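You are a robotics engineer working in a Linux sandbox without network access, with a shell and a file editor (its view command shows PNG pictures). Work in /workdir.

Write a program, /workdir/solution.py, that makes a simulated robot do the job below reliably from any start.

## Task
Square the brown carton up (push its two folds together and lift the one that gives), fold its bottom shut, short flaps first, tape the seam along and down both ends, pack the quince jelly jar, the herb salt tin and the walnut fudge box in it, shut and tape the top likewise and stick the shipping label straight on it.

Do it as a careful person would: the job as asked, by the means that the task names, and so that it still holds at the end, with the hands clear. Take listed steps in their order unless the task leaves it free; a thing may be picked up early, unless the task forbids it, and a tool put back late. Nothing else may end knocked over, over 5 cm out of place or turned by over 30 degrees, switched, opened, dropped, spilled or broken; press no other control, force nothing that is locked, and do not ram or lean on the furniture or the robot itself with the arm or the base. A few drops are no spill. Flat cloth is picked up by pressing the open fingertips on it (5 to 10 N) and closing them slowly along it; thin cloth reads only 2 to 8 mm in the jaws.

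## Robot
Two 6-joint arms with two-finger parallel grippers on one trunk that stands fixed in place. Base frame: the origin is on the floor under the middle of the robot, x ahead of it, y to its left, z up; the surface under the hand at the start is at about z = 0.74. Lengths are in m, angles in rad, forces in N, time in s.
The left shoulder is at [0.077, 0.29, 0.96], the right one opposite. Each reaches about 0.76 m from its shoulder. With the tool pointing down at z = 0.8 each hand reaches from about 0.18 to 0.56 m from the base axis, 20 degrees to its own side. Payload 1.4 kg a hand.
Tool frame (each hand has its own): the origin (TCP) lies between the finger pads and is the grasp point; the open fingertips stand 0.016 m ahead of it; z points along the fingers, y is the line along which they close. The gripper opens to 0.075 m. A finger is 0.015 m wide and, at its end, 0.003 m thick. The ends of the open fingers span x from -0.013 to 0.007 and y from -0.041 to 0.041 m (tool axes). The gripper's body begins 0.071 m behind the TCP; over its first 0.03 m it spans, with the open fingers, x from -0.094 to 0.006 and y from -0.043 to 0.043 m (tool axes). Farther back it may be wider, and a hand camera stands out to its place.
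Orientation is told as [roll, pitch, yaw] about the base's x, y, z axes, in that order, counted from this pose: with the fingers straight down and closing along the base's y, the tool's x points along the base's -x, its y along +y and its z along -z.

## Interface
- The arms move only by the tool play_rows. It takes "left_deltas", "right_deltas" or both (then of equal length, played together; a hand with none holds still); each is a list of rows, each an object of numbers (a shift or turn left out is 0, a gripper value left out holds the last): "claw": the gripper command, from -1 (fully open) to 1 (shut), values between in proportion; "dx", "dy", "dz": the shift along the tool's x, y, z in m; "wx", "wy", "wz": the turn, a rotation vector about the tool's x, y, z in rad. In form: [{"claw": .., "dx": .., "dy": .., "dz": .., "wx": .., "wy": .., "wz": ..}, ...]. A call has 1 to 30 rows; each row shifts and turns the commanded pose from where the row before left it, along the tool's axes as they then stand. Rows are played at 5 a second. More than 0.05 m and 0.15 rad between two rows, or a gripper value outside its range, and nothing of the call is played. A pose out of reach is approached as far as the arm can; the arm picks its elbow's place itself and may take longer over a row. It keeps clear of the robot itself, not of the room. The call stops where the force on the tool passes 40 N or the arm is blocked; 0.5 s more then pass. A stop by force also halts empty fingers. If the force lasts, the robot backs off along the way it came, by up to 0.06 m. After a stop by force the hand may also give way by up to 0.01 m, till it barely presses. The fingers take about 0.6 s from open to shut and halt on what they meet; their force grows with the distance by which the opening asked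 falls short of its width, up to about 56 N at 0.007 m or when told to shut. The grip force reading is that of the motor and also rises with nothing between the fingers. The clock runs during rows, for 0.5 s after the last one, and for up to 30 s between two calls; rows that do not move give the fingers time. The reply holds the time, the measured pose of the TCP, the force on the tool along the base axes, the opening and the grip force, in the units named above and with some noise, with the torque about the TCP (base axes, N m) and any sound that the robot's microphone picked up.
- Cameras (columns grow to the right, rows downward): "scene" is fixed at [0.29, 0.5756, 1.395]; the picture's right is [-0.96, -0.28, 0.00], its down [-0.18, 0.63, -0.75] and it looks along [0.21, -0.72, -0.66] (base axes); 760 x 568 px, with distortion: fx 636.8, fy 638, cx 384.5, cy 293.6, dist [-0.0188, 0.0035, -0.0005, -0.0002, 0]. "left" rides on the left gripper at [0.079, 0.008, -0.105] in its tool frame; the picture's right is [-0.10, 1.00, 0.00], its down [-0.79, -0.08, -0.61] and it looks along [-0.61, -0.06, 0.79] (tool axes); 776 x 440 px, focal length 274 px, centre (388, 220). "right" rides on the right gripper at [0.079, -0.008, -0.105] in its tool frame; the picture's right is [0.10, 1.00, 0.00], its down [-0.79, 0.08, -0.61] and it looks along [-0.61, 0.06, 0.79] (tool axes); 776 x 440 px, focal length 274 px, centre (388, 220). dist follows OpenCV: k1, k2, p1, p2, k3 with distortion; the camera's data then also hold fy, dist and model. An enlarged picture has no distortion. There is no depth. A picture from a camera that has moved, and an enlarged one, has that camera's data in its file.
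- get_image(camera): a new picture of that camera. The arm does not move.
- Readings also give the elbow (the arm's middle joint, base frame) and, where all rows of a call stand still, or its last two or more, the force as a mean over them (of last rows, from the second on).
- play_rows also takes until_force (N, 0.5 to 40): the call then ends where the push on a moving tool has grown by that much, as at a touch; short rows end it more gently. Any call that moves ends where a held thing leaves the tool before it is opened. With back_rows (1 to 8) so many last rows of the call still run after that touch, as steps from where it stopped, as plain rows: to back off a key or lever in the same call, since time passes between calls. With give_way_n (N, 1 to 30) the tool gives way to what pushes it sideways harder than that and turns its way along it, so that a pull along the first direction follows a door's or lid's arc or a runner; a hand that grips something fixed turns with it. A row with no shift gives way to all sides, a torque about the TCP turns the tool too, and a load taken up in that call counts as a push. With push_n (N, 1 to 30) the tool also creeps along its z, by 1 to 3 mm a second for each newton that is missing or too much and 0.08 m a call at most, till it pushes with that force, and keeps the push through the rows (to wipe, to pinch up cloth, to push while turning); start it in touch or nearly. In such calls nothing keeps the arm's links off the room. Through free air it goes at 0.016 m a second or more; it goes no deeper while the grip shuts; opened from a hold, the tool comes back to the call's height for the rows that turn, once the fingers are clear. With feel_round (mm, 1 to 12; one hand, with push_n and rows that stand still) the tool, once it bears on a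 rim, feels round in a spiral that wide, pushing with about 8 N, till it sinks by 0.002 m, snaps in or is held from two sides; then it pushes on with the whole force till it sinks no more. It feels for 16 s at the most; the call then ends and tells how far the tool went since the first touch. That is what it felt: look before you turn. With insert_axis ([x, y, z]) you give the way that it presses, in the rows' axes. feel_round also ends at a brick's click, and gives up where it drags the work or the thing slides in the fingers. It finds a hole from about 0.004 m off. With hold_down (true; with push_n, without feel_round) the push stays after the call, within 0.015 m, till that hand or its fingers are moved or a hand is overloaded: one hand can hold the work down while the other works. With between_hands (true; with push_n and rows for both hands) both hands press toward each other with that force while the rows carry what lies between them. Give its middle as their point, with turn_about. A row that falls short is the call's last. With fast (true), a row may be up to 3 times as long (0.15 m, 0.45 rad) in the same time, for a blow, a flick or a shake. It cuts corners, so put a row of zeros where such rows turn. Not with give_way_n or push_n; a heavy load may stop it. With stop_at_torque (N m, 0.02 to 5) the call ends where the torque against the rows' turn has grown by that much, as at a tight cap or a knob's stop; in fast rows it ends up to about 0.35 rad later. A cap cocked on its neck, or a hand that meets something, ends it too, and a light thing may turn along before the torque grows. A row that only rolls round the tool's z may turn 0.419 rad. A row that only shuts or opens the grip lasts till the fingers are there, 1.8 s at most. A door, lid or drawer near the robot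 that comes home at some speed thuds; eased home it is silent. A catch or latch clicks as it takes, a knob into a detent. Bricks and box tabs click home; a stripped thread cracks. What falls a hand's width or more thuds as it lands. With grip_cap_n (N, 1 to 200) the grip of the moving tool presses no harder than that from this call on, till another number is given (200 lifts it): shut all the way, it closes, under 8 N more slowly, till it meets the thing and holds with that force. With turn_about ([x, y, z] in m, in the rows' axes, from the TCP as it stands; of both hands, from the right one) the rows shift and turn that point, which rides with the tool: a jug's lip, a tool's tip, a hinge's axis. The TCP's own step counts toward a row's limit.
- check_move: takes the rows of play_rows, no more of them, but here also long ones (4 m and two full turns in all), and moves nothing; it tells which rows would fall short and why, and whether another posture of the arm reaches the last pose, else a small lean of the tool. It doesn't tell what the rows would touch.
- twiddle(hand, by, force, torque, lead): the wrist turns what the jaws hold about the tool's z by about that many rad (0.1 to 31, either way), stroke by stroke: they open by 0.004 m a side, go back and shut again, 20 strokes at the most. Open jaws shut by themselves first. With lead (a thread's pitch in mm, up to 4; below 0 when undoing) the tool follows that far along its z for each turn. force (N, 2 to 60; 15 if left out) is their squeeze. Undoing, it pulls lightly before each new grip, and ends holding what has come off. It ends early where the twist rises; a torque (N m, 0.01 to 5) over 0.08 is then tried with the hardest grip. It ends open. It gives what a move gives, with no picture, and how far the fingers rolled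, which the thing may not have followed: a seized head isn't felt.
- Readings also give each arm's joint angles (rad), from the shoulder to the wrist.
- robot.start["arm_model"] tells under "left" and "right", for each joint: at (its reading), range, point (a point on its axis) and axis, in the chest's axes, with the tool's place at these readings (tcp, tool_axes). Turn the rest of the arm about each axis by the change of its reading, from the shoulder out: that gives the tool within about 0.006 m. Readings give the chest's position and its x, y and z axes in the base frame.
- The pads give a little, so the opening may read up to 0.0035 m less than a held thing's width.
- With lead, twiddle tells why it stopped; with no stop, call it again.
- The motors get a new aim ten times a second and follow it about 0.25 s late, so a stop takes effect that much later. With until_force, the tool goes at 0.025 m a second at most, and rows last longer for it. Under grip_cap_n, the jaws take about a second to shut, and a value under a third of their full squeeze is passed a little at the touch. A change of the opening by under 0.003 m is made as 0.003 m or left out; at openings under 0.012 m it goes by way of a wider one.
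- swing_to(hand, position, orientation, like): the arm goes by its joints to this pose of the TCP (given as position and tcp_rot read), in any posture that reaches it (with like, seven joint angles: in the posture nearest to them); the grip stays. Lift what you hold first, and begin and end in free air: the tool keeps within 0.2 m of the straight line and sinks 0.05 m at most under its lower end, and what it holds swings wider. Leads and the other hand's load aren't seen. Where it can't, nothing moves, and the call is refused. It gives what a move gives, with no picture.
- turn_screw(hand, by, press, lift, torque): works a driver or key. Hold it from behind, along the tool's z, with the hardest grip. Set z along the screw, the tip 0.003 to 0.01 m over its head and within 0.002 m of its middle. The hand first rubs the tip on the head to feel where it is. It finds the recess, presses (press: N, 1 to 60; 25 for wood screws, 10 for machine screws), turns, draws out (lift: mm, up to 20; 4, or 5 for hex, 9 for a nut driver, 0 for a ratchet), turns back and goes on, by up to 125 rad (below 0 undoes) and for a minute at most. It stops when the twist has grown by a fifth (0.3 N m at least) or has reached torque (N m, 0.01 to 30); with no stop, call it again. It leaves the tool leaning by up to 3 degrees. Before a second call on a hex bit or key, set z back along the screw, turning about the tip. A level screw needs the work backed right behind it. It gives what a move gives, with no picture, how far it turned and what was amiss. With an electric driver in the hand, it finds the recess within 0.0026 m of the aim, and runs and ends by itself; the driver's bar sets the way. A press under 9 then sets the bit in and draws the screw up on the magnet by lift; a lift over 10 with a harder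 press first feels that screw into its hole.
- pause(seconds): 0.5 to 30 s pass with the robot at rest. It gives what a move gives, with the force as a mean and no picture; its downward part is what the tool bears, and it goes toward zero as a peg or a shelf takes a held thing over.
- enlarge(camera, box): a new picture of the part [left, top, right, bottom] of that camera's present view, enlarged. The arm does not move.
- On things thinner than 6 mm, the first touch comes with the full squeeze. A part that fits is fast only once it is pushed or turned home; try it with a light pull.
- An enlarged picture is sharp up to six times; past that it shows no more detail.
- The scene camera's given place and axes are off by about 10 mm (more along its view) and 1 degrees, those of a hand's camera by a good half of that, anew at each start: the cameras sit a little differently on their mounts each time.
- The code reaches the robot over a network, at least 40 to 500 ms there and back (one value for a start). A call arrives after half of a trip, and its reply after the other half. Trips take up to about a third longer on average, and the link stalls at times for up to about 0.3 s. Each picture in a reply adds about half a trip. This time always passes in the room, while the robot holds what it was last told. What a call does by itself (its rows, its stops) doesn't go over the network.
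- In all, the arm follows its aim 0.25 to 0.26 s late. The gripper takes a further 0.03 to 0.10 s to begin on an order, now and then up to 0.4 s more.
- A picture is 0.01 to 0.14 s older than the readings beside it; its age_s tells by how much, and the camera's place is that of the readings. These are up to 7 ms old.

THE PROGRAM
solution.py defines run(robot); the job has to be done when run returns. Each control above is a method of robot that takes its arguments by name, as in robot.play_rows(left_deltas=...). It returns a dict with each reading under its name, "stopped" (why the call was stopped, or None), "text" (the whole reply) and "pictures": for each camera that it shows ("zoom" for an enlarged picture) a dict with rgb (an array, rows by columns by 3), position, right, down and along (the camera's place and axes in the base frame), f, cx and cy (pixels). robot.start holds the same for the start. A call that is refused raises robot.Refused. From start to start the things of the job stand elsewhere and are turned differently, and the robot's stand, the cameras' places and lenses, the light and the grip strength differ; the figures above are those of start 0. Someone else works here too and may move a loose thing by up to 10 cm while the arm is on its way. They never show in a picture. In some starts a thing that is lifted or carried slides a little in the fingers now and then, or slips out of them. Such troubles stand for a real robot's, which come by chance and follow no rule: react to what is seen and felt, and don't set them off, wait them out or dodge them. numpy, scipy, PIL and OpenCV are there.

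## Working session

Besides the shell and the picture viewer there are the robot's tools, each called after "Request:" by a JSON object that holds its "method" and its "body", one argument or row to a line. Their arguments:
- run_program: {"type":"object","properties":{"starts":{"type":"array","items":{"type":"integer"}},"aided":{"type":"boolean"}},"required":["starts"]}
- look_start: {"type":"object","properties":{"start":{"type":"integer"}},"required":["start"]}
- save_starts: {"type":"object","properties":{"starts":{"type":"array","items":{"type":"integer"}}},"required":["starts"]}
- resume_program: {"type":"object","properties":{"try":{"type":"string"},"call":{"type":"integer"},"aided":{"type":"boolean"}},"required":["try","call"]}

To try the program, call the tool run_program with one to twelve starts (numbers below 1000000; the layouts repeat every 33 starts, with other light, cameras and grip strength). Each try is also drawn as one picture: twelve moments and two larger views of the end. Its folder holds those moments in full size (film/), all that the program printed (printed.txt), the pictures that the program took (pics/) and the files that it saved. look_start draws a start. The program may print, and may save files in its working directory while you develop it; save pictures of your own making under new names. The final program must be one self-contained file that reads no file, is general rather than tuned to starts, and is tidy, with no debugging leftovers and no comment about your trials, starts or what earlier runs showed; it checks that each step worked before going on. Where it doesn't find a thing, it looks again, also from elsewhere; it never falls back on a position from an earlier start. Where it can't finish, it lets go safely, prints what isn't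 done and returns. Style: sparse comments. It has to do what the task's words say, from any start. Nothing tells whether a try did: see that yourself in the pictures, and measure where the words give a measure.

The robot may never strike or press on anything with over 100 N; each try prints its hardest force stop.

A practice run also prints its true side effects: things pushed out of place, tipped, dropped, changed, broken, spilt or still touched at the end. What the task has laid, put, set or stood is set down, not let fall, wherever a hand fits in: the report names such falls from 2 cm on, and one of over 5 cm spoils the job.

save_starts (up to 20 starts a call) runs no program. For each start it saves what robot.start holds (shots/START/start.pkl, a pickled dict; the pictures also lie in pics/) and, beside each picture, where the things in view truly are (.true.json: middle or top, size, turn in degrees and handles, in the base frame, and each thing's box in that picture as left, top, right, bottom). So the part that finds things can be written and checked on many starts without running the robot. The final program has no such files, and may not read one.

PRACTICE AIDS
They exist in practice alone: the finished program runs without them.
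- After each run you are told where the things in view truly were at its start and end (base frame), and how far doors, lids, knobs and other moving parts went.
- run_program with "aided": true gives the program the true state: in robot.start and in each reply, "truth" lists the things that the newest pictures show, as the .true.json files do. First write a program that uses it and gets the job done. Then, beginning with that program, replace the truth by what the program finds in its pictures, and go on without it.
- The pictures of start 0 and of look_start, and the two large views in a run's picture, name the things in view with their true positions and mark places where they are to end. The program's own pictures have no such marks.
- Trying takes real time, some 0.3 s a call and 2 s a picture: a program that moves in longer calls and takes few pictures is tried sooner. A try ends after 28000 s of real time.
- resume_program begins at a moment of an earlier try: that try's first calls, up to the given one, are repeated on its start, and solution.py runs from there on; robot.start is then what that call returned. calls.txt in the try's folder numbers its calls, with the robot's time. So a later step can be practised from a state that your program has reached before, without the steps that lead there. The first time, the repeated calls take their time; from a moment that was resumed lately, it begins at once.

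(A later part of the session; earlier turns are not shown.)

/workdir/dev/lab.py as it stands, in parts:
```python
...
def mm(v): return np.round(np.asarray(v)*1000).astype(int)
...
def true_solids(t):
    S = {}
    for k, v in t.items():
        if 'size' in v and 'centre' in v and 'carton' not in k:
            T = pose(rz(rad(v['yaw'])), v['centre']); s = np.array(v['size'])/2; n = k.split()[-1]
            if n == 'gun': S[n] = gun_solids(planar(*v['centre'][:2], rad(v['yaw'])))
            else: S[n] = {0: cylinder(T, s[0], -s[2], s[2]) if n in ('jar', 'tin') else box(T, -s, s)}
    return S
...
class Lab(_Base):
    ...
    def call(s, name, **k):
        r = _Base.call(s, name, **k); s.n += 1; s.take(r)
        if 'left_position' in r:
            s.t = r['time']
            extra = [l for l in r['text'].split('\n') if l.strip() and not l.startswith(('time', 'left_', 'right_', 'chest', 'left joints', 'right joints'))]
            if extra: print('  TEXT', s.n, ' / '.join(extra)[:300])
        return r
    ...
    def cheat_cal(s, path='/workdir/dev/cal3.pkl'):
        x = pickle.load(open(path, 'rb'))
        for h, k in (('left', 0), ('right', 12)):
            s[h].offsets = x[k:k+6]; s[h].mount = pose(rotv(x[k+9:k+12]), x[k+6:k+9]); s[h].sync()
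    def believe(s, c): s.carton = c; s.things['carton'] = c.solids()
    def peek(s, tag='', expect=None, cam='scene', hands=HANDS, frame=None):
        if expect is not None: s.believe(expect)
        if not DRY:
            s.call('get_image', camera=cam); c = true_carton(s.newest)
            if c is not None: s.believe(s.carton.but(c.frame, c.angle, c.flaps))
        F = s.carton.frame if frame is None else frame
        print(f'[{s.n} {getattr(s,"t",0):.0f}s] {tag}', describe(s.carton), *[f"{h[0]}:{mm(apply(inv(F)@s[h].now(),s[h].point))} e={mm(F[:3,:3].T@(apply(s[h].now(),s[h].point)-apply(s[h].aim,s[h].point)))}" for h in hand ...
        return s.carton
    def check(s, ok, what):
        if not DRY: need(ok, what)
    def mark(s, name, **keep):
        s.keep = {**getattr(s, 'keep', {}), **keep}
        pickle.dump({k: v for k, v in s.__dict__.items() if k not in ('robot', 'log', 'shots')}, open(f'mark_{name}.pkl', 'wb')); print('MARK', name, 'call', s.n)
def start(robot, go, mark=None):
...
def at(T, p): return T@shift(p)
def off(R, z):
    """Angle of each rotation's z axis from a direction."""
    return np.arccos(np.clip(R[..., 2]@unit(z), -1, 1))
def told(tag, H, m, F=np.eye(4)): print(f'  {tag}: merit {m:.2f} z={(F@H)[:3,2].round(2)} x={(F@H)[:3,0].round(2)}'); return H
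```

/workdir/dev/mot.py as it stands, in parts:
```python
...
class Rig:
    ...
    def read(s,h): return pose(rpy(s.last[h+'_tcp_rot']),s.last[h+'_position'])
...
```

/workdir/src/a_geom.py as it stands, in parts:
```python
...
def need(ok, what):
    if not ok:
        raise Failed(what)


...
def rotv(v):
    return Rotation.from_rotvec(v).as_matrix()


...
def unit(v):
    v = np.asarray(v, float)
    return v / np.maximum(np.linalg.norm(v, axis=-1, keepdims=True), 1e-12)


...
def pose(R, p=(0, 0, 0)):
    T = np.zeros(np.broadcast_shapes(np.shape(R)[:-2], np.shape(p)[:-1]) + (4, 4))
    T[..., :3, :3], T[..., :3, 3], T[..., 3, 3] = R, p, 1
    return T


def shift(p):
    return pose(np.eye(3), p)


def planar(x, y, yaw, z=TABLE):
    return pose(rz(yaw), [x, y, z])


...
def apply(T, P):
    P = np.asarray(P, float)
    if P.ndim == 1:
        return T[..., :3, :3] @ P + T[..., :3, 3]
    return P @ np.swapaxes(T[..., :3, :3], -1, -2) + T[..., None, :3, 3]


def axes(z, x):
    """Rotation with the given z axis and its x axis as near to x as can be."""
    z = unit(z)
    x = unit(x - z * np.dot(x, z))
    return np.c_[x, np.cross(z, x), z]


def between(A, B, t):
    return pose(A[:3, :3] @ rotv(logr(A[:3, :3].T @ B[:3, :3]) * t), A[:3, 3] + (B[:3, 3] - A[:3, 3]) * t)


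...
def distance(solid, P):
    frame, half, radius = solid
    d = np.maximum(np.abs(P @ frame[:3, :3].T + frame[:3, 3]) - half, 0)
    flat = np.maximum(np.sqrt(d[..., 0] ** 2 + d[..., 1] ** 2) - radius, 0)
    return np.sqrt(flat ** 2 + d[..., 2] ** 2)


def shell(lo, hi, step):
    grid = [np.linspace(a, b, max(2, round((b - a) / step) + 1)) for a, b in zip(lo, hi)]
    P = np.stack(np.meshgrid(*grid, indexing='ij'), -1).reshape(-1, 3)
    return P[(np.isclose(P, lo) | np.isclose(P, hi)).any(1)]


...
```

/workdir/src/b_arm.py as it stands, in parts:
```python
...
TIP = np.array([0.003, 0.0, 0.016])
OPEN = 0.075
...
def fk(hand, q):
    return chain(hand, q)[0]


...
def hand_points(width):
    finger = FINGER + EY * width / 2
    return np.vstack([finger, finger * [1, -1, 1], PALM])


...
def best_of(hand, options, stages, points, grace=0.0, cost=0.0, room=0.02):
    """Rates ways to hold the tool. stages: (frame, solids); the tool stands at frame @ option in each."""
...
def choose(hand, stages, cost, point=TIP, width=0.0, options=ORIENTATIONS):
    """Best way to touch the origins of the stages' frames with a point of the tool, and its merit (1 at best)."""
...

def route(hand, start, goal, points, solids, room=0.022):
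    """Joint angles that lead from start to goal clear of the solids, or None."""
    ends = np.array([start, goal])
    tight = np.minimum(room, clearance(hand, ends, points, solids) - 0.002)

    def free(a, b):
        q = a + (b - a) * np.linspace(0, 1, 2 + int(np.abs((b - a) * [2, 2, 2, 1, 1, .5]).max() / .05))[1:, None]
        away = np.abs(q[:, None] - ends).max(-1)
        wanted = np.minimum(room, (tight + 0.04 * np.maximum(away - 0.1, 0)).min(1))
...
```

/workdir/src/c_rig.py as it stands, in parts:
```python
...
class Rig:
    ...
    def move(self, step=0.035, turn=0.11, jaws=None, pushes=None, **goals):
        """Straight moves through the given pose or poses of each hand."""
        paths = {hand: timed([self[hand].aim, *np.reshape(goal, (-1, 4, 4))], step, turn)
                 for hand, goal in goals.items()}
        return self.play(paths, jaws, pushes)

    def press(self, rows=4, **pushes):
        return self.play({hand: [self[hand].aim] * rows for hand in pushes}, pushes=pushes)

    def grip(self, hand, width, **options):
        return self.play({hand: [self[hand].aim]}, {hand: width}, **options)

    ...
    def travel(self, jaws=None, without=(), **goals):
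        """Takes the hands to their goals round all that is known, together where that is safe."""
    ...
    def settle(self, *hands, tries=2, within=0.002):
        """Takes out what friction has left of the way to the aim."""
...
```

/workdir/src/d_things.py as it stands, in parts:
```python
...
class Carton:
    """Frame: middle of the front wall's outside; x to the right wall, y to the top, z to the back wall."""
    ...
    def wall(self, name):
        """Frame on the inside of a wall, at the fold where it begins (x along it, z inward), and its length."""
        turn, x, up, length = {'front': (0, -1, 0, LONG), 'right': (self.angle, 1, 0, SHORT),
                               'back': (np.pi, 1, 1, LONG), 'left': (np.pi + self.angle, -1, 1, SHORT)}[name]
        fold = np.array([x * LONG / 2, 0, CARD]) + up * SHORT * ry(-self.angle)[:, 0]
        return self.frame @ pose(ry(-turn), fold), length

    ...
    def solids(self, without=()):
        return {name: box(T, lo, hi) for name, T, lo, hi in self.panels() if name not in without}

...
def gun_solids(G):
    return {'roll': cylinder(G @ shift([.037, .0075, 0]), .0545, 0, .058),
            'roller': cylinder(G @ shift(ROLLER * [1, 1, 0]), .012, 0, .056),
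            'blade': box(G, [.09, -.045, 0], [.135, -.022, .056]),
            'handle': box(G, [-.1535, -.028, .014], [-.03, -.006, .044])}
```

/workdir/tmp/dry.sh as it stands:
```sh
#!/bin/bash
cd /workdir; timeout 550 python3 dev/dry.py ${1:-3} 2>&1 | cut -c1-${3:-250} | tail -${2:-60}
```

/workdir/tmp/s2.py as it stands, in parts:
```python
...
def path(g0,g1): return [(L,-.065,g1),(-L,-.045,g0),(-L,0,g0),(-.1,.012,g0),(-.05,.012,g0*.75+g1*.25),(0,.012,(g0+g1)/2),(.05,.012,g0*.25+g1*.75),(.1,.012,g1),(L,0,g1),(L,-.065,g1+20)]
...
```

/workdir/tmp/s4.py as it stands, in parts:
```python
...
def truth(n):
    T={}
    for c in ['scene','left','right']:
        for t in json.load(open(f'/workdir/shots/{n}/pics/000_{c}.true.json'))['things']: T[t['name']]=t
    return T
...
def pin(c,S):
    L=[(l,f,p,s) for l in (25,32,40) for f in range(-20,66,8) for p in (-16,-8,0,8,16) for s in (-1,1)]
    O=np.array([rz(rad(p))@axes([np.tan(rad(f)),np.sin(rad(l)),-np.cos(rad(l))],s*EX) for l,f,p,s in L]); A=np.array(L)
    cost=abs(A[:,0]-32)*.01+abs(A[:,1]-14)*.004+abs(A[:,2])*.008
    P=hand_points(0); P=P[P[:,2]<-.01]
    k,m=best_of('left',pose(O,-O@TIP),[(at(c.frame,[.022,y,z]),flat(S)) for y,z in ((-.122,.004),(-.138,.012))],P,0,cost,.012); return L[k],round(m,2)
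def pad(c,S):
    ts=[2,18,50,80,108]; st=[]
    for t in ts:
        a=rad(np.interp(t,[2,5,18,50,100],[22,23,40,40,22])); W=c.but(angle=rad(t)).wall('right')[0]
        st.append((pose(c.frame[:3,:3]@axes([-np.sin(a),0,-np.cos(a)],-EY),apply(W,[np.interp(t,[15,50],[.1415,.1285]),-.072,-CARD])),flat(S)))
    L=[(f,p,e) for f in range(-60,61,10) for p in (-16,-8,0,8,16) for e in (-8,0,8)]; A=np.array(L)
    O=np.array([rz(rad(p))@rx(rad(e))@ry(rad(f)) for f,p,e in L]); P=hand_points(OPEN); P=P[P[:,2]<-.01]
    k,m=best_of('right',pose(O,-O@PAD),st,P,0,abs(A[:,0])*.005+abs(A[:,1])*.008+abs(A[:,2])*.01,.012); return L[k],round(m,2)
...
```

Request:
{"method": "run_program", "body": {
  "starts": [3],
  "aided": true
}}

```text
start 3: the program ran to its end; ended at 56 s after 31 calls; force stops 0; side effects: none; picture: runs/033_start3/film.png
truly, at the start (base frame, m): brown carton middle [0.445, -0.167, 0.742], turned -90.0 degrees; quince jelly jar middle [0.446, 0.01, 0.777], turned -90.0 degrees; brown carton inside top [0.398, -0.167, 0.816], turned -90.0 degrees; herb salt tin middle [0.446, 0.11, 0.77], turned -90.0 degrees; walnut fudge box middle [0.317, 0.093, 0.758], turned 64.0 degrees; shipping label middle [0.559, 0.05, 0.815], turned -90.0 degrees; brown carton left bottom flap middle [0.359, -0.135, 0.748], turned to 0.0 degrees (shut 90.0, open 0.0); brown carton front bottom flap middle [0.355, -0.167, 0.742], turned to 0.0 degrees (shut 90.0, open 0.0); brown carton left wall middle [0.445, -0.135, 0.748], turned to 2.0 degrees (shut 90.0, open 0.0); brown carton back bottom flap middle [0.355, -0.312, 0.751], turned to 0.0 degrees (shut 90.0, open 0.0); brown carton right bottom flap middle [0.359, -0.345, 0.744], turned to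 -0.0 degrees (shut 90.0, open 0.0); brown carton back wall middle [0.445, -0.312, 0.751], turned to 178.0 degrees (shut 90.0, open 0.0); brown carton left top flap middle [0.532, -0.135, 0.748], turned to 0.0 degrees (shut 90.0, open 0.0); brown carton front top flap middle [0.536, -0.167, 0.742], turned to 0.0 degrees (shut 90.0, open 0.0); brown carton right wall middle [0.445, -0.345, 0.744], turned to 2.0 degrees (shut 90.0, open 0.0); label stand middle [0.589, 0.05, 0.777], turned -90.0 degrees
truly, at the end (base frame, m): brown carton middle [0.452, -0.184, 0.742], turned -90.0 degrees; quince jelly jar middle [0.446, 0.006, 0.777], turned -89.0 degrees; brown carton inside top [0.405, -0.184, 0.816], turned -90.0 degrees; herb salt tin middle [0.446, 0.11, 0.77], turned -90.0 degrees; walnut fudge box middle [0.317, 0.093, 0.758], turned 64.0 degrees; shipping label middle [0.559, 0.05, 0.815], turned -90.0 degrees; brown carton left wall middle [0.452, -0.145, 0.774], turned to 23.2 degrees (shut 90.0, open 0.0); brown carton left bottom flap middle [0.366, -0.145, 0.774], turned to 0.1 degrees (shut 90.0, open 0.0); brown carton left top flap middle [0.538, -0.145, 0.774], turned to -0.0 degrees (shut 90.0, open 0.0); brown carton back wall middle [0.452, -0.317, 0.803], turned to 156.8 degrees (shut 90.0, open 0.0); brown carton front bottom flap middle [0.362, -0.184, 0.742], turned to 0.0 degrees (shut 90.0, open 0.0); brown carton front top flap middle [0.542, -0.184, 0.742], turned to 0.1 degrees (shut 90.0, open 0.0); brown carton back bottom flap middle [0.362, -0.317, 0.803], turned to 0.0 degrees (shut 90.0, open 0.0); brown carton back top flap middle [0.542, -0.317, 0.803], turned to 0.0 degrees (shut 90.0, open 0.0); brown carton right wall middle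 [0.452, -0.357, 0.771], turned to 23.2 degrees (shut 90.0, open 0.0); brown carton right bottom flap middle [0.366, -0.356, 0.771], turned to 0.9 degrees (shut 90.0, open 0.0)
truly, parts that move: brown carton left bottom flap turns from 90 (shut) to 0 (open) degrees: 0 at the start, 0 to 0.1 on the way, 0.1 at the end; brown carton front bottom flap turns from 90 (shut) to 0 (open) degrees: 0 at the start, 0 to 0.1 on the way, 0 at the end; brown carton left wall turns from 90 (shut) to 0 (open) degrees: 2 at the start, 2 to 108 on the way, 23.2 at the end; brown carton back bottom flap turns from 90 (shut) to 0 (open) degrees: 0 at the start, 0 to 0 on the way, 0 at the end; brown carton right bottom flap turns from 90 (shut) to 0 (open) degrees: -0 at the start, -0 to 2 on the way, 0.9 at the end; brown carton back wall turns from 90 (shut) to 0 (open) degrees: 178 at the start, 72 to 178 on the way, 156.8 at the end; brown carton left top flap turns from 90 (shut) to 0 (open) degrees: 0 at the start, 0 to 0 on the way, -0 at the end; brown carton front top flap turns from 90 (shut) to 0 (open) degrees: 0 at the start, 0 to 0.1 on the way, 0.1 at the end
[4 7s] before mid=[ 445 -240  746] x=[ 0. -1. -0.] y=[1. 0. 0.] wall=2.0  l:[  25 -137   11] e=[ 4 -1  4] r:[252 -74   5] e=[ 0 -1  0]
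[7 11s] pin mid=[ 448 -240  746] x=[-0.01 -1.   -0.  ] y=[ 1.   -0.01  0.  ] wall=2.0  l:[  22 -124    3] e=[ 0 -3  0] r:[252 -74   5] e=[ 0 -1  0]
[10 16s] arc mid=[ 451 -210  800] x=[ 0.01 -1.    0.  ] y=[1.   0.01 0.  ] wall=50.8  l:[  23 -124    4] e=[-1 -1  0] r:[189 -77 103] e=[ 5  0 -4]
[12 18s] arc mid=[ 451 -142  812] x=[ 0.01 -1.    0.  ] y=[ 1.    0.01 -0.  ] wall=108.0 rb=2 l:[  23 -124    3] e=[-1 -1  0] r:[ 69 -78 125] e=[-1 -2 -2]
[16 25s] half mid=[ 452 -211  799] x=[ 0.01 -1.   -0.  ] y=[1.   0.01 0.  ] wall=49.4  l:[  21 -154   24] e=[-1 -1 -6] r:[213 -79 147] e=[ 1  0 -3]
MARK half call 16
  shift: merit 0.26 z=[ 0.81  0.05 -0.59] x=[ 0.19 -0.97  0.18]
[21 38s] shifted mid=[ 452 -256  766] x=[-0.02 -1.   -0.  ] y=[ 1.   -0.02 -0.  ] wall=17.7  l:[-29  -5  31] e=[ 0 -2  6] r:[153 -88 287] e=[ 1 -2 -1]
  bend: merit 1.00 z=[ 0.02 -0.   -1.  ] x=[ 0.96 -0.28  0.02]
[24 44s] touch mid=[ 453 -256  765] x=[-0.01 -1.   -0.  ] y=[ 1.   -0.01 -0.  ] wall=16.9  l:[-28  -4  30] e=[ 1 -1  5] r:[244  -4  50] e=[-2 -3 -1]
[26 47s] 98 mid=[ 453 -256  765] x=[-0.01 -1.    0.  ] y=[ 1.   -0.01  0.  ] wall=17.4  l:[-28  -4  31] e=[1 0 6] r:[ 84  -6 140] e=[ -2  -4 -10]
[29 53s] alone mid=[ 452 -251  772] x=[ 0. -1. -0.] y=[1. 0. 0.] wall=23.2  l:[-483  -84  284] e=[1 1 1] r:[ 87  -4 141] e=[-2 -4 -9]
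[31 56s] over mid=[ 452 -251  772] x=[ 0. -1. -0.] y=[1. 0. 0.] wall=23.2  l:[-484  -85  284] e=[0 0 1] r:[-1  0 96] e=[-2 -1 -5]
FAILED over
```

```bash
cd /workdir
cat > tmp/s5.py <<'E'
import sys; sys.path[:0]=['/workdir/dev','/workdir/tmp']
from s4 import *
def full(n):
    T=truth(n); T.pop('red tape gun',None)
    if 'label stand' not in T:
        l=T['shipping label']; T['label stand']=dict(centre=apply(planar(*l['centre'][:2],rad(l['yaw']),.777),[0,.03,0]),size=[.09,.105,.075],yaw=l['yaw'])
    return T
def sweep():
    c=Carton(np.eye(4),0); return np.vstack([apply(c.but(angle=t).wall('left')[0],shell([0,-.1225,-.0036],[.145,.1225,-.0035],.02)) for t in rad([2,120,143])])
SW=sweep(); CORN=np.array([[x,y,0] for x in (-.105,.25) for y in (-.1265,.1265)])
if __name__=='__main__':
  for n in range(33):
    T=full(n)
    if 'brown carton' not in T: continue
    t=T['brown carton']; C=planar(*t['centre'][:2],rad(t['yaw'])); S=true_solids(T); far=apply(C,CORN)[:,0].max(); mid=apply(C,[.0725,0,0])
    opts=sorted(((dx,dy,dw) for dx in np.arange(-.04,.07,.02) for dy in np.arange(0,-.13,-.015) for dw in range(-40,81,10)),key=lambda o:np.hypot(o[0]*1.5,o[1])+abs(o[2])*.003)
    for dx,dy,dw in opts:
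        D=shift(mid+[dx,dy,0])@pose(rz(rad(dw)))@shift(-mid)@C
        if apply(D,CORN)[:,0].max()>max(far,.62): continue
        if min(distance(s,apply(D,SW)).min() for p in S.values() for s in p.values())<.015: continue
        c=Carton(D,rad(2)); a=pin(c,S)
        if a[1]<.9 or a[0][1]>44 or abs(a[0][2])>8: continue
        b=pad(c,S)
        if b[1]<.9 or abs(b[0][0])>30: continue
        print(n,t['centre'][:2],t['yaw'],f'far {far:.2f} move',mm([dx,dy]),dw,a[0],b[0],'fold',mm(apply(D,[.25,0,0])[:2])); break
    else: print(n,'none')
E
time python3 tmp/s5.py
```

```text
0 [0.514, -0.099] -78.0 far 0.69 move [  0 -60] 0 (32, 28, 0, -1) (-20, 0, 0) fold [ 566 -404]
1 [0.445, -0.071] -110.0 far 0.60 move [  0 -90] 0 (32, 20, 0, -1) (0, 0, 0) fold [ 359 -396]
2 [0.441, -0.183] -95.0 far 0.58 move [  0 -45] 0 (32, 28, -8, -1) (-10, 0, 0) fold [ 419 -477]
3 [0.445, -0.167] -90.0 far 0.57 move [  0 -90] 0 (32, 28, -8, -1) (-20, 0, 0) fold [ 445 -507]
4 [0.491, -0.227] -78.0 far 0.67 move [-40 -90] -20 (32, 44, 0, -1) (-20, 0, 0) fold [ 441 -564]
5 [0.521, -0.193] -63.0 far 0.75 move [-20   0] -10 (32, 36, 0, -1) (-30, 0, 0) fold [ 586 -427]
7 [0.436, -0.164] -112.0 far 0.59 move [ 20 -45] 0 (32, 12, 0, -1) (0, 0, 0) fold [ 362 -441]
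8 [0.474, 0.005] -108.0 far 0.63 move [ -20 -105] 0 (32, 12, 0, -1) (0, 0, 0) fold [ 377 -338]
9 [0.469, -0.104] -73.0 far 0.66 move [0 0] 0 (32, 20, 0, -1) (-20, 0, 0) fold [ 542 -343]
10 [0.39, -0.141] -98.0 far 0.53 move [ 20 -90] 0 (25, 44, -8, -1) (0, 0, 0) fold [ 375 -479]
11 [0.408, -0.154] -63.0 far 0.63 move [ 20 -15] -10 (25, 28, 0, -1) (-20, 0, 0) fold [ 513 -403]
12 [0.474, -0.157] -88.0 far 0.61 move [  0 -60] 0 (32, 28, 0, -1) (-10, 0, 0) fold [ 483 -467]
13 [0.44, -0.147] -117.0 far 0.60 move [  0 -75] 0 (32, 20, 0, -1) (10, 0, 0) fold [ 327 -445]
14 [0.438, -0.075] -79.0 far 0.61 move [   0 -105] 0 (25, 28, 0, -1) (-20, 0, 0) fold [ 486 -425]
15 [0.488, -0.129] -116.0 far 0.65 move [-20 -90] 0 (32, 12, 0, -1) (0, 0, 0) fold [ 358 -444]
16 [0.504, -0.198] -99.0 far 0.65 move [  0 -60] 0 (32, 28, 0, -1) (-10, 0, 0) fold [ 465 -505]
17 [0.475, -0.179] -75.0 far 0.66 move [  0 -30] 0 (32, 36, 0, -1) (-30, 0, 0) fold [ 540 -450]
18 [0.413, -0.213] -83.0 far 0.57 move [ 20 -60] 0 (25, 44, 0, -1) (-30, 0, 0) fold [ 463 -521]
19 [0.467, -0.061] -87.0 far 0.61 move [  0 -75] 0 (32, 12, 0, -1) (0, 0, 0) fold [ 480 -386]
20 [0.427, -0.097] -85.0 far 0.57 move [ 20 -30] 0 (32, 12, 8, -1) (0, 0, 0) fold [ 469 -376]
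21 [0.419, -0.021] -63.0 far 0.65 move [  0 -90] 0 (25, 28, 0, -1) (-20, 0, 0) fold [ 532 -334]
22 [0.478, -0.128] -61.0 far 0.71 move [  0 -90] -20 (32, 36, 0, -1) (-20, 0, 0) fold [ 541 -457]
23 [0.543, -0.111] -108.0 far 0.70 move [   0 -105] 0 (32, 12, 0, -1) (0, 0, 0) fold [ 466 -454]
24 [0.422, -0.152] -168.0 far 0.55 move [ 20 -30] 50 (32, 44, 0, -1) (20, 0, 8) fold [ 288 -354]
25 [0.446, -0.051] -60.0 far 0.68 move [   0 -105] -10 (32, 28, 0, -1) (-20, 0, 0) fold [ 543 -386]
26 [0.454, -0.063] -114.0 far 0.61 move [  0 -90] 0 (32, 12, 0, -1) (0, 0, 0) fold [ 352 -381]
27 [0.496, -0.017] -90.0 far 0.62 move [  0 -90] 0 (32, 12, 0, -1) (0, 0, 0) fold [ 496 -357]
28 [0.502, -0.115] -70.0 far 0.71 move [-40 -90] 0 (32, 44, 0, -1) (-30, 0, 0) fold [ 548 -440]
29 [0.485, -0.181] -96.0 far 0.62 move [  0 -45] 0 (32, 20, 0, -1) (-10, 0, 0) fold [ 459 -475]
30 [0.446, -0.157] -74.0 far 0.64 move [0 0] 0 (32, 20, -8, -1) (-20, 0, 0) fold [ 515 -397]
31 [0.505, -0.193] -108.0 far 0.66 move [  0 -60] 0 (32, 20, 0, -1) (0, 0, 0) fold [ 428 -491]
32 [0.522, -0.169] -85.0 far 0.67 move [-20 -90] 0 (32, 44, 0, -1) (-30, 0, 0) fold [ 524 -508]
real	0m10.141s
user	0m10.041s
sys	0m0.110s
```

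```bash
cd /workdir; python3 - <<'E'
s=open('src/b_arm.py').read()
s=s.replace('''def route(''','''def variants(R, *turns, weight=0.3):
    """R turned about each of the given axes by up to so many degrees either way, and a cost for each."""
    options, cost = np.reshape(R, (-1, 3, 3)), 0.0
    cost = np.zeros(len(options))
    for axis, most in turns:
        angles = rad(np.linspace(-most, most, 1 + 2 * min(7, round(most / 6))))
        options = (rotv(angles[:, None] * unit(axis))[:, None] @ options).reshape(-1, 3, 3)
        cost = np.hypot(weight * angles[:, None] * (45 / most) ** 0.5, cost).ravel()
    return options, cost


def route(''')
s=s.replace("    options, cost = np.reshape(R, (-1, 3, 3)), 0.0\n","    options = np.reshape(R, (-1, 3, 3))\n")
open('src/b_arm.py','w').write(s)
E
cat > solution.py <<'E'
import sys; sys.path.insert(0,'/workdir/dev')
from lab import *
def run(robot): start(robot,go)
PAD=np.array([.003,-OPEN/2,.011]); REST=np.array([0,-.1,1.7,1.1,1.57,0])
def stage(g,F,c=None,**k): return F,g.solids(carton=(c or g.carton).solids(),**k)
def pick(g,tag,h,stages,fam,point,w=0,room=.015,skip=-.01):
    O,cost=fam; P=hand_points(w); H=pose(O,-O@point); k,m=best_of(h,H,stages,P[P[:,2]<skip],0,cost,room); told(tag,H[k],m); need(m>.3,tag); return H[k]
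def truegun(g,cam='right'):
    g.call('get_image',camera=cam); t=g.truth['red tape gun']; print('  gun',t['centre'],t['yaw'],t.get('tilt'),t.get('foot_top_z'),g['right'].width,g['right'].felt)
def go(g):
    g.cheat_cal(); t=g.truth['brown carton']
    g.truth.setdefault('red tape gun',dict(centre=[.464,-.54,.769],yaw=0,size=[0,0,0])); g.things.update(true_solids(g.truth))
    c=Carton(planar(*t['centre'][:2],rad(t['yaw'])),rad(2)); g.believe(c)
    G0=planar(.464,-.54,0); G1=planar(.43,-.71,rad(35)); hold=shift([-.05,-.017,.012]); up=shift(EZ*.06)
    H=hold@pick(g,'gun','right',[(u@G@hold,g.solids(without=['gun'])) for G in (G0,G1) for u in (np.eye(4),up)],variants(axes(-EZ,-EX),(EY,30)),TIP,.05)
    g.travel(right=up@G0@H,left=fk('left',REST),jaws={'right':.055,'left':0}); truegun(g)
    g.move(right=G0@H,step=.02); g.settle('right'); g.grip('right',0); truegun(g)
    g.move(right=shift(EZ*.04)@G0@H,step=.015,pushes={'right':4*EZ}); g.peek('lifted',hands=['right']); g.call('pause',seconds=.5); truegun(g)
    g.move(right=[between(shift(EZ*.04)@G0,shift(EZ*.04)@G1,t)@H for t in (.5,1)]); truegun(g)
    g.move(right=G1@H,step=.01,pushes={'right':0*EZ}); g.grip('right',.055); g.move(right=up@G1@H); truegun(g); g.things['gun']=gun_solids(G1); g.mark('staged',G1=G1)
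    go1(g)
def go1(g):
    c=g.carton; C=c.frame; D=shift([0,-.09,0])@C; F={'left':shift([-.111,0,0]),'right':shift([.256,0,0])}; H={}
    def S(h,X,out=0,up=0): return X@shift([SIDE[h]*out,0,up])@F[h]
    for h in HANDS:
        N=axes([.35,0,-1],-EX) if h=='left' else np.array([axes([0,0,-1],EX),axes([.5,0,-1],-EY)])
        H[h]=pick(g,'slide '+h,h,[stage(g,S(h,C,.008,.04)),stage(g,S(h,C,.008)),stage(g,S(h,D),c.but(D))],variants(N,(EY,15),(EX,45),(EZ,20)),TIP)
    def both(X,out=0,up=0): return {h:S(h,X,out,up)@H[h] for h in HANDS}
    def sq(X,f,d): return {h:-SIDE[h]*X[:3,0]*f-EZ*d for h in HANDS}
    g.travel(**both(C,.008,.04),jaws={'right':0}); g.move(**both(C,.008,.002),step=.015,pushes=sq(C,0,1)); g.peek('down')
    g.move(**both(C,0,.002),step=.005,pushes=sq(C,2,1)); g.peek('squeezed')
    g.move(**both(D,0,.002),step=.012); g.peek('slid',c.but(D))
    g.move(**both(D,.01,.002),step=.01,pushes=sq(C,0,0)); g.move(**both(D,.01,.04)); c=g.peek('off'); g.mark('slid')
    go2(g)
def go2(g):
    c=g.carton; C=c.frame; ex,ey=C[:3,0],C[:3,1]
    pin=pick(g,'pin','left',[(at(C,[.022,y,z]),g.solids(without=['carton'])) for y,z in ((-.117,.004),(-.145,.03))],variants(axes([.4,.62,-1],-EX),(EX,7),([0,.85,.53],30),(EZ,12)),TIP,room=.012)
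    def P(y,z): return at(C,[.022,y,z])@pin
    def fold(t,out=0,up=0):
        a=rad(np.interp(t,[2,5,18,50,100],[22,23,40,40,22])); W=c.but(frame=C,angle=rad(t)).wall('right')[0]
        return pose(C[:3,:3]@axes([-np.sin(a),0,-np.cos(a)],-EY),apply(W,[np.interp(t,[15,50,110,140],[.1415,.1285,.1285,.135]),-.072,-CARD])+out*ex+up*EZ)
    pad=pick(g,'pad','right',[(fold(*t),g.solids(without=['carton'])) for t in ((2,.01,.035),(2,.01),(18,),(50,),(90,.03,.03),(142,))],variants(np.eye(3),(EY,55),(EZ,14),(EX,7)),PAD,OPEN,.012)
    def R(*a): return fold(*a)@pad
    g['right'].point=PAD
    g.travel(left=P(-.145,.03),right=R(2,.01,.035),jaws={'left':0,'right':OPEN})
    g.move(left=P(-.138,.012),right=R(2,.01,.015))
    g.move(left=P(-.136,.007),right=R(2,.006),step=.005); g.peek('before')
    g.move(left=P(-.117,.007),step=.005)
    g.move(left=P(-.117,.004),step=.005,pushes={'left':-8*EZ+2*ey}); c=g.peek('pin'); C=c.frame
    g.move(right=R(2),step=.005,pushes={'right':-2*ex-.4*ey})
    g.move(right=[R(t) for t in np.linspace(2,55,40)[1:]],step=.02,turn=.1); c=g.peek('arc',c.but(angle=rad(55))); g.check(c.angle>.7,'open')
    g.move(right=[R(t) for t in np.linspace(55,140,20)[1:]],step=.02,turn=.1); g.peek('arc',c.but(angle=rad(140)))
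    g.move(right=[R(t,.004) for t in np.linspace(140,86,8)[1:]]+[R(86,.01,.03)],step=.02,pushes={'right':0*EZ}); g.press(left=0*EZ)
    g.move(left=P(-.15,.03)); c=g.peek('square',c.but(angle=rad(90))); g.mark('square'); g['right'].point=TIP
    g.check(abs(c.angle-np.pi/2)<.2,'square')
    go3(g)
def go3(g):
    c=g.carton; C=c.frame; ex,ey=C[:3,0],C[:3,1]; F={}; H={}
    for h in HANDS: F[h]=pose(C[:3,:3],apply(c.wall(h)[0],[SHORT/2,-.04,-CARD]))
    pivot=(F['left'][:3,3]+F['right'][:3,3])/2; lift=.12
    def hung(a): return c.but(shift(pivot+EZ*lift*min(1,a))@pose(rotv(-ex*a))@shift(-pivot)@C)
    for h in HANDS:
        out=shift(ex*SIDE[h]*.025)
        H[h]=told(h,*choose(h,[stage(g,out@F[h])]+[stage(g,shift(EZ*lift*min(1,a))@F[h],hung(a)) for a in (0,.7,1.57)],lambda R:.4*off(R,[-SIDE[h],0,0])))
    def both(out,up): return {h:shift(ex*SIDE[h]*out+EZ*up)@F[h]@H[h] for h in HANDS}
    g.travel(**both(.025,0),jaws={'right':0}); g.move(**both(.004,0),step=.01)
    def sq(f,w=0): return {h:-SIDE[h]*ex*f+EZ*w for h in HANDS}
    g.move(**both(0,0),step=.005,pushes=sq(2.5)); g.peek('squeezed')
    for up in (.04,.08,.12):
        g.move(**both(0,up),step=.012,pushes=sq(2.5,.6)); g.peek(f'up {up}',hung(up*13),frame=C)
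    g.mark('hang',F=F,H=H)
E
bash tmp/dry.sh 3 70 | grep -v "^\["
```

```text
  gun: merit -1.38 z=[ 0.1   0.   -0.99] x=[-0.99  0.   -0.1 ]
FAILED gun
Traceback (most recent call last):
  File "/workdir/dev/dry.py", line 38, in <module>
    d=Dummy(int(sys.argv[1])); runpy.run_path('/workdir/solution.py')['run'](d); print('dry ok',d.t)
                               ~~~~~~~~~~~~~~~~~~~~~~~~~~~~~~~~~~~~~~~~~~~~~^^^
  File "/workdir/solution.py", line 3, in run
    def run(robot): start(robot,go)
                    ~~~~~^^^^^^^^^^
  File "/workdir/dev/lab.py", line 84, in start
    try: go(g)
         ~~^^^
  File "/workdir/solution.py", line 15, in go
    H=hold@pick(g,'gun','right',[(u@G@hold,g.solids(without=['gun'])) for G in (G0,G1) for u in (np.eye(4),up)],variants(axes(-EZ,-EX),(EY,30)),TIP,.05)
           ~~~~^^^^^^^^^^^^^^^^^^^^^^^^^^^^^^^^^^^^^^^^^^^^^^^^^^^^^^^^^^^^^^^^^^^^^^^^^^^^^^^^^^^^^^^^^^^^^^^^^^^^^^^^^^^^^^^^^^^^^^^^^^^^^^^^^^^^^^^^^
  File "/workdir/solution.py", line 7, in pick
    O,cost=fam; P=hand_points(w); H=pose(O,-O@point); k,m=best_of(h,H,stages,P[P[:,2]<skip],0,cost,room); told(tag,H[k],m); need(m>.3,tag); return H[k]
                                                                                                                            ~~~~^^^^^^^^^^
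  File "/workdir/src/a_geom.py", line 20, in need
    raise Failed(what)
lab.Failed: gun
```

```bash
cd /workdir; sed -i 's/G1=planar(.43,-.71,rad(35))/G1=planar(.35,-.675,rad(27))/' solution.py; bash tmp/dry.sh 3 70 | grep -v "^\["; python3 - <<'E'
import sys; sys.path[:0]=['/workdir/dev']
from lab import *
for x,y,w in ((.35,-.675,27),(.35,-.675,33),(.36,-.66,33)):
  G=planar(x,y,rad(w))
  for tau in (0,15,30):
    for f in (1,-1):
        N=axes([np.sin(rad(tau)),0,-np.cos(rad(tau))],-f*EX); print(x,y,w,tau,f,[ik('right',shift(EZ*u)@G@pose(N,[-.065,-.017,.01]-N@TIP))[1].round(2) for u in (0,.06)])
E
```

```text
  gun: merit 1.00 z=[ 0.  0. -1.] x=[-1.  0.  0.]
  gun [0.464, -0.54, 0.769] 0 None None 0.055 [0. 0. 0.]
  CLOSE 3 {'r:gun roll': 0}
  CLOSE 4 {'r:gun roll': 0}
  CLOSE 5 {'r:gun roll': 0}
  CLOSE 6 {'r:gun roll': 0, 'r:gun handle': 0}
  gun [0.464, -0.54, 0.769] 0 None None 0.0 [0. 0. 0.]
  CLOSE 8 {'r:gun roll': 0, 'r:gun handle': 0}
  gun [0.464, -0.54, 0.769] 0 None None 0.0 [0. 0. 0.]
  gun [0.464, -0.54, 0.769] 0 None None 0.0 [0. 0. 0.]
  gun [0.464, -0.54, 0.769] 0 None None 0.055 [0. 0. 0.]
MARK staged call 16
  slide left: merit 1.00 z=[ 0.2   0.52 -0.83] x=[-0.98  0.11 -0.17]
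  slide right: merit 0.98 z=[ 0.33  0.   -0.95] x=[ 0. -1.  0.]
  CLOSE 18 {'l:table': 0, 'l:left': 3, 'r:table': 1}
  CLOSE 19 {'l:table': 0, 'l:front': 1, 'l:left': 1, 'r:table': 1, 'r:right': 0, 'r:back': 0}
  CLOSE 20 {'l:table': 0, 'l:front': 0, 'l:left': 0, 'r:table': 1, 'r:back': 3}
  CLOSE 21 {'l:table': 0, 'l:left': 1, 'r:table': 1, 'r:right': 2, 'r:back': 2}
MARK slid call 22
  pin: merit 1.00 z=[ 0.56  0.4  -0.73] x=[-0.83  0.36 -0.43]
  pad: merit 1.00 z=[-0.27  0.    0.96] x=[0.96 0.   0.27]
  CLOSE 25 {'l:table': 3, 'r:table': 0}
  CLOSE 26 {'l:table': 3, 'l:(front, bottom)': 0, 'l:(left, bottom)': 0}
  CLOSE 27 {'l:table': 0, 'l:(front, bottom)': 0, 'l:(left, bottom)': 0}
  CLOSE 28 {'r:table': 0, 'r:(right, bottom)': 0, 'r:(back, bottom)': 1}
  CLOSE 29 {'r:(right, bottom)': 0, 'r:(back, bottom)': 0}
  CLOSE 30 {'r:(right, bottom)': 0, 'r:back': 0, 'r:(back, bottom)': 0}
  CLOSE 31 {'r:(right, bottom)': 3}
  CLOSE 32 {'l:table': 0, 'l:(front, bottom)': 0, 'l:(back, bottom)': 0}
  CLOSE 33 {'l:(back, bottom)': 2}
MARK square call 33
  left: merit 0.88 z=[ 0.92  0.33 -0.22] x=[ 0.06 -0.66 -0.75]
  right: merit 0.90 z=[-0.81  0.48 -0.35] x=[-0.47 -0.88 -0.12]
  CLOSE 36 {'l:left': 2, 'r:right': 1}
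  CLOSE 37 {'l:left': 0, 'r:right': 0, 'r:(right, bottom)': 3}
  CLOSE 38 {'l:left': 0, 'r:right': 0, 'r:(right, bottom)': 3}
  CLOSE 39 {'l:left': 0, 'l:(left, bottom)': 0, 'r:right': 0, 'r:(right, bottom)': 0}
  CLOSE 40 {'l:left': 0, 'r:right': 0, 'r:(right, bottom)': 3}
MARK hang call 40
dry ok 70.5
0.35 -0.675 27 0 1 [np.float64(0.46), np.float64(0.37)]
0.35 -0.675 27 0 -1 [np.float64(0.51), np.float64(0.39)]
0.35 -0.675 27 15 1 [np.float64(0.51), np.float64(0.39)]
0.35 -0.675 27 15 -1 [np.float64(0.45), np.float64(0.38)]
0.35 -0.675 27 30 1 [np.float64(0.42), np.float64(0.35)]
0.35 -0.675 27 30 -1 [np.float64(0.32), np.float64(0.29)]
0.35 -0.675 33 0 1 [np.float64(0.44), np.float64(0.35)]
0.35 -0.675 33 0 -1 [np.float64(0.39), np.float64(0.3)]
0.35 -0.675 33 15 1 [np.float64(0.42), np.float64(0.32)]
0.35 -0.675 33 15 -1 [np.float64(0.27), np.float64(0.2)]
0.35 -0.675 33 30 1 [np.float64(0.31), np.float64(0.21)]
0.35 -0.675 33 30 -1 [np.float64(0.09), np.float64(0.06)]
0.36 -0.66 33 0 1 [np.float64(0.5), np.float64(0.39)]
0.36 -0.66 33 0 -1 [np.float64(0.48), np.float64(0.38)]
0.36 -0.66 33 15 1 [np.float64(0.46), np.float64(0.37)]
0.36 -0.66 33 15 -1 [np.float64(0.38), np.float64(0.31)]
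0.36 -0.66 33 30 1 [np.float64(0.35), np.float64(0.29)]
0.36 -0.66 33 30 -1 [np.float64(0.22), np.float64(0.19)]
```

```bash
cd /workdir; sed -i 's/hold=shift(\[-.05,-.017,.012\])/hold=shift([-.06,-.017,.012])/; s/variants(axes(-EZ,-EX),(EY,30))/variants(axes([.4,0,-1],-EX),(EY,12))/' solution.py; bash tmp/dry.sh 3 70 | grep -v "^\[" | head -8
```

```text
  gun: merit 1.00 z=[ 0.37  0.   -0.93] x=[-0.93  0.   -0.37]
  gun [0.464, -0.54, 0.769] 0 None None 0.055 [0. 0. 0.]
  CLOSE 6 {'r:gun handle': 0}
  gun [0.464, -0.54, 0.769] 0 None None 0.0 [0. 0. 0.]
  CLOSE 8 {'r:gun handle': 0}
  gun [0.464, -0.54, 0.769] 0 None None 0.0 [0. 0. 0.]
  gun [0.464, -0.54, 0.769] 0 None None 0.0 [0. 0. 0.]
  gun [0.464, -0.54, 0.769] 0 None None 0.055 [0. 0. 0.]
```

Request:
{"method": "run_program", "body": {
  "starts": [3],
  "aided": true
}}

```text
start 3: the program ran to its end; ended at 61 s after 43 calls; force stops 0; side effects: none; picture: runs/034_start3/film.png
truly, at the start (base frame, m): brown carton middle [0.445, -0.167, 0.742], turned -90.0 degrees; quince jelly jar middle [0.446, 0.01, 0.777], turned -90.0 degrees; brown carton inside top [0.398, -0.167, 0.816], turned -90.0 degrees; herb salt tin middle [0.446, 0.11, 0.77], turned -90.0 degrees; walnut fudge box middle [0.317, 0.093, 0.758], turned 64.0 degrees; shipping label middle [0.559, 0.05, 0.815], turned -90.0 degrees; brown carton left bottom flap middle [0.359, -0.135, 0.748], turned to 0.0 degrees (shut 90.0, open 0.0); brown carton front bottom flap middle [0.355, -0.167, 0.742], turned to 0.0 degrees (shut 90.0, open 0.0); brown carton left wall middle [0.445, -0.135, 0.748], turned to 2.0 degrees (shut 90.0, open 0.0); brown carton back bottom flap middle [0.355, -0.312, 0.751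], turned to 0.0 degrees (shut 90.0, open 0.0); brown carton right bottom flap middle [0.359, -0.345, 0.744], turned to -0.0 degrees (shut 90.0, open 0.0); brown carton back wall middle [0.445, -0.312, 0.751], turned to 178.0 degrees (shut 90.0, open 0.0); brown carton left top flap middle [0.532, -0.135, 0.748], turned to 0.0 degrees (shut 90.0, open 0.0); brown carton front top flap middle [0.536, -0.167, 0.742], turned to 0.0 degrees (shut 90.0, open 0.0); brown carton right wall middle [0.445, -0.345, 0.744], turned to 2.0 degrees (shut 90.0, open 0.0); label stand middle [0.589, 0.05, 0.777], turned -90.0 degrees
truly, at the end (base frame, m): brown carton middle [0.455, -0.248, 0.742], turned -89.0 degrees; quince jelly jar middle [0.446, 0.01, 0.777], turned -90.0 degrees; brown carton inside top [0.408, -0.248, 0.816], turned -89.0 degrees; herb salt tin middle [0.446, 0.11, 0.77], turned -90.0 degrees; walnut fudge box middle [0.317, 0.093, 0.758], turned 64.0 degrees; shipping label middle [0.559, 0.05, 0.815], turned -90.0 degrees; brown carton back bottom flap middle [0.366, -0.304, 0.88], turned to -0.1 degrees (shut 90.0, open 0.0); brown carton back wall middle [0.456, -0.303, 0.88], turned to 112.5 degrees (shut 90.0, open 0.0); brown carton right bottom flap middle [0.371, -0.382, 0.81], turned to 1.4 degrees (shut 90.0, open 0.0); brown carton front bottom flap middle [0.365, -0.249, 0.742], turned to -0.2 degrees (shut 90.0, open 0.0); brown carton left bottom flap middle [0.367, -0.17, 0.812], turned to 0.0 degrees (shut 90.0, open 0.0); brown carton right wall middle [0.457, -0.382, 0.81], turned to 67.5 degrees (shut 90.0, open 0.0); brown carton back top flap middle [0.546, -0.302, 0.879], turned to 0.0 degrees (shut 90.0, open 0.0); brown carton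 left wall middle [0.454, -0.169, 0.812], turned to 67.5 degrees (shut 90.0, open 0.0); brown carton right top flap middle [0.543, -0.381, 0.81], turned to -0.0 degrees (shut 90.0, open 0.0); brown carton left top flap middle [0.54, -0.167, 0.811], turned to 0.0 degrees (shut 90.0, open 0.0)
truly, parts that move: brown carton left bottom flap turns from 90 (shut) to 0 (open) degrees: 0 at the start, 0 to 0 on the way, 0 at the end; brown carton front bottom flap turns from 90 (shut) to 0 (open) degrees: 0 at the start, -0.2 to 0.1 on the way, -0.2 at the end; brown carton left wall turns from 90 (shut) to 0 (open) degrees: 2 at the start, 2 to 121.9 on the way, 67.5 at the end; brown carton back bottom flap turns from 90 (shut) to 0 (open) degrees: 0 at the start, -0.1 to 0 on the way, -0.1 at the end; brown carton right bottom flap turns from 90 (shut) to 0 (open) degrees: -0 at the start, -0 to 3.7 on the way, 1.4 at the end; brown carton back wall turns from 90 (shut) to 0 (open) degrees: 178 at the start, 58.1 to 178 on the way, 112.5 at the end; brown carton left top flap turns from 90 (shut) to 0 (open) degrees: 0 at the start, 0 to 0 on the way, 0 at the end; brown carton front top flap turns from 90 (shut) to 0 (open) degrees: 0 at the start, 0 to 0.2 on the way, 0.2 at the end
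798] 0.055 [-1.1  1.2  1. ]
  gun [0.464, -0.538, 0.769] -1.0 0 [0.74, 0.798] 0.0219 [ 2.4 -2.4 -0.2]
[9 11s] lifted mid=[ 445 -240  746] x=[ 0. -1. -0.] y=[1. 0. 0.] wall=2.0  r:[387 -50  44] e=[-3 -9 -8]
  gun [0.456, -0.535, 0.799] -1.0 3 [0.762, 0.836] 0.0218 [-0.3  0.1 -6.6]
  gun [0.346, -0.674, 0.806] 27.0 2 [0.772, 0.841] 0.0218 [-2.8  7.3 -4.4]
  gun [0.348, -0.669, 0.769] 27.0 0 [0.74, 0.798] 0.0547 [ 0.9  0.9 -1.7]
MARK staged call 17
  slide left: merit 1.00 z=[ 0.2   0.52 -0.83] x=[-0.98  0.11 -0.17]
  slide right: merit 0.98 z=[ 0.33  0.   -0.95] x=[ 0. -1.  0.]
[20 27s] down mid=[ 445 -240  746] x=[ 0. -1. -0.] y=[1. 0. 0.] wall=2.0  l:[-122   -6   -1] e=[-3 -6 -3] r:[263  -3   0] e=[-1 -3 -2]
[22 29s] squeezed mid=[ 445 -238  746] x=[-0.01 -1.   -0.  ] y=[ 1.   -0.01  0.  ] wall=2.0  l:[-113   -6    0] e=[-4 -4 -3] r:[257  -1  -1] e=[-1 -3 -3]
[24 32s] slid mid=[ 446 -325  746] x=[-0. -1. -0.] y=[ 1. -0. -0.] wall=2.0  l:[-111    1    2] e=[-5  2  0] r:[258  -1   0] e=[-3 -1 -2]
[27 35s] off mid=[ 446 -325  746] x=[ 0. -1. -0.] y=[1. 0. 0.] wall=2.0  l:[-119    0   33] e=[-2  1 -7] r:[267   0  36] e=[-3  1 -4]
MARK slid call 27
  pin: merit 1.00 z=[ 0.56  0.4  -0.73] x=[-0.83  0.36 -0.43]
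  pad: merit 1.00 z=[-0.27  0.    0.96] x=[0.96 0.   0.27]
[31 42s] before mid=[ 446 -325  746] x=[-0. -1. -0.] y=[ 1. -0.  0.] wall=2.0  l:[  22 -137    9] e=[ 0 -1  2] r:[253 -73   6] e=[ 0 -1  1]
[34 45s] pin mid=[ 449 -326  746] x=[-0.02 -1.   -0.  ] y=[ 1.   -0.02  0.  ] wall=2.0  l:[  23 -124    5] e=[-1 -3  0] r:[254 -73   6] e=[ 0 -1  1]
[37 50s] arc mid=[ 455 -294  800] x=[ 0.01 -1.    0.  ] y=[ 1.    0.01 -0.  ] wall=50.6 rb=2 l:[  24 -125    4] e=[-2  1  0] r:[187 -86 100] e=[ 2 -4 -6]
  TEXT 38 right hand out of reach, approached as far as the arm can: row 12 (row 12: the arm would meet the other arm; short by 0.006 m and 0.0 rad) / the left forearm leant on something, up to 28 N / stops so far: 1 / stopped in row 13 (right hand): the arm was blocked (hand on the other arm); the commanded 
[39 54s] arc mid=[ 454 -209  805] x=[ 0.01 -1.    0.  ] y=[1.   0.01 0.  ] wall=121.9 rb=4 l:[  25 -124    8] e=[-1  2  3] r:[ 42 -89 112] e=[0 0 0]
  TEXT 40 the left forearm leant on something, up to 9 N / stops so far: 1
  TEXT 41 stops so far: 1
  TEXT 42 stops so far: 1
[43 60s] square mid=[ 455 -275  811] x=[ 0.02 -1.   -0.  ] y=[ 1.    0.02 -0.  ] wall=67.5  l:[  48 -159   84] e=[26 -4 54] r:[129 -81 159] e=[-1  0 -2]
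MARK square call 43
FAILED square
```

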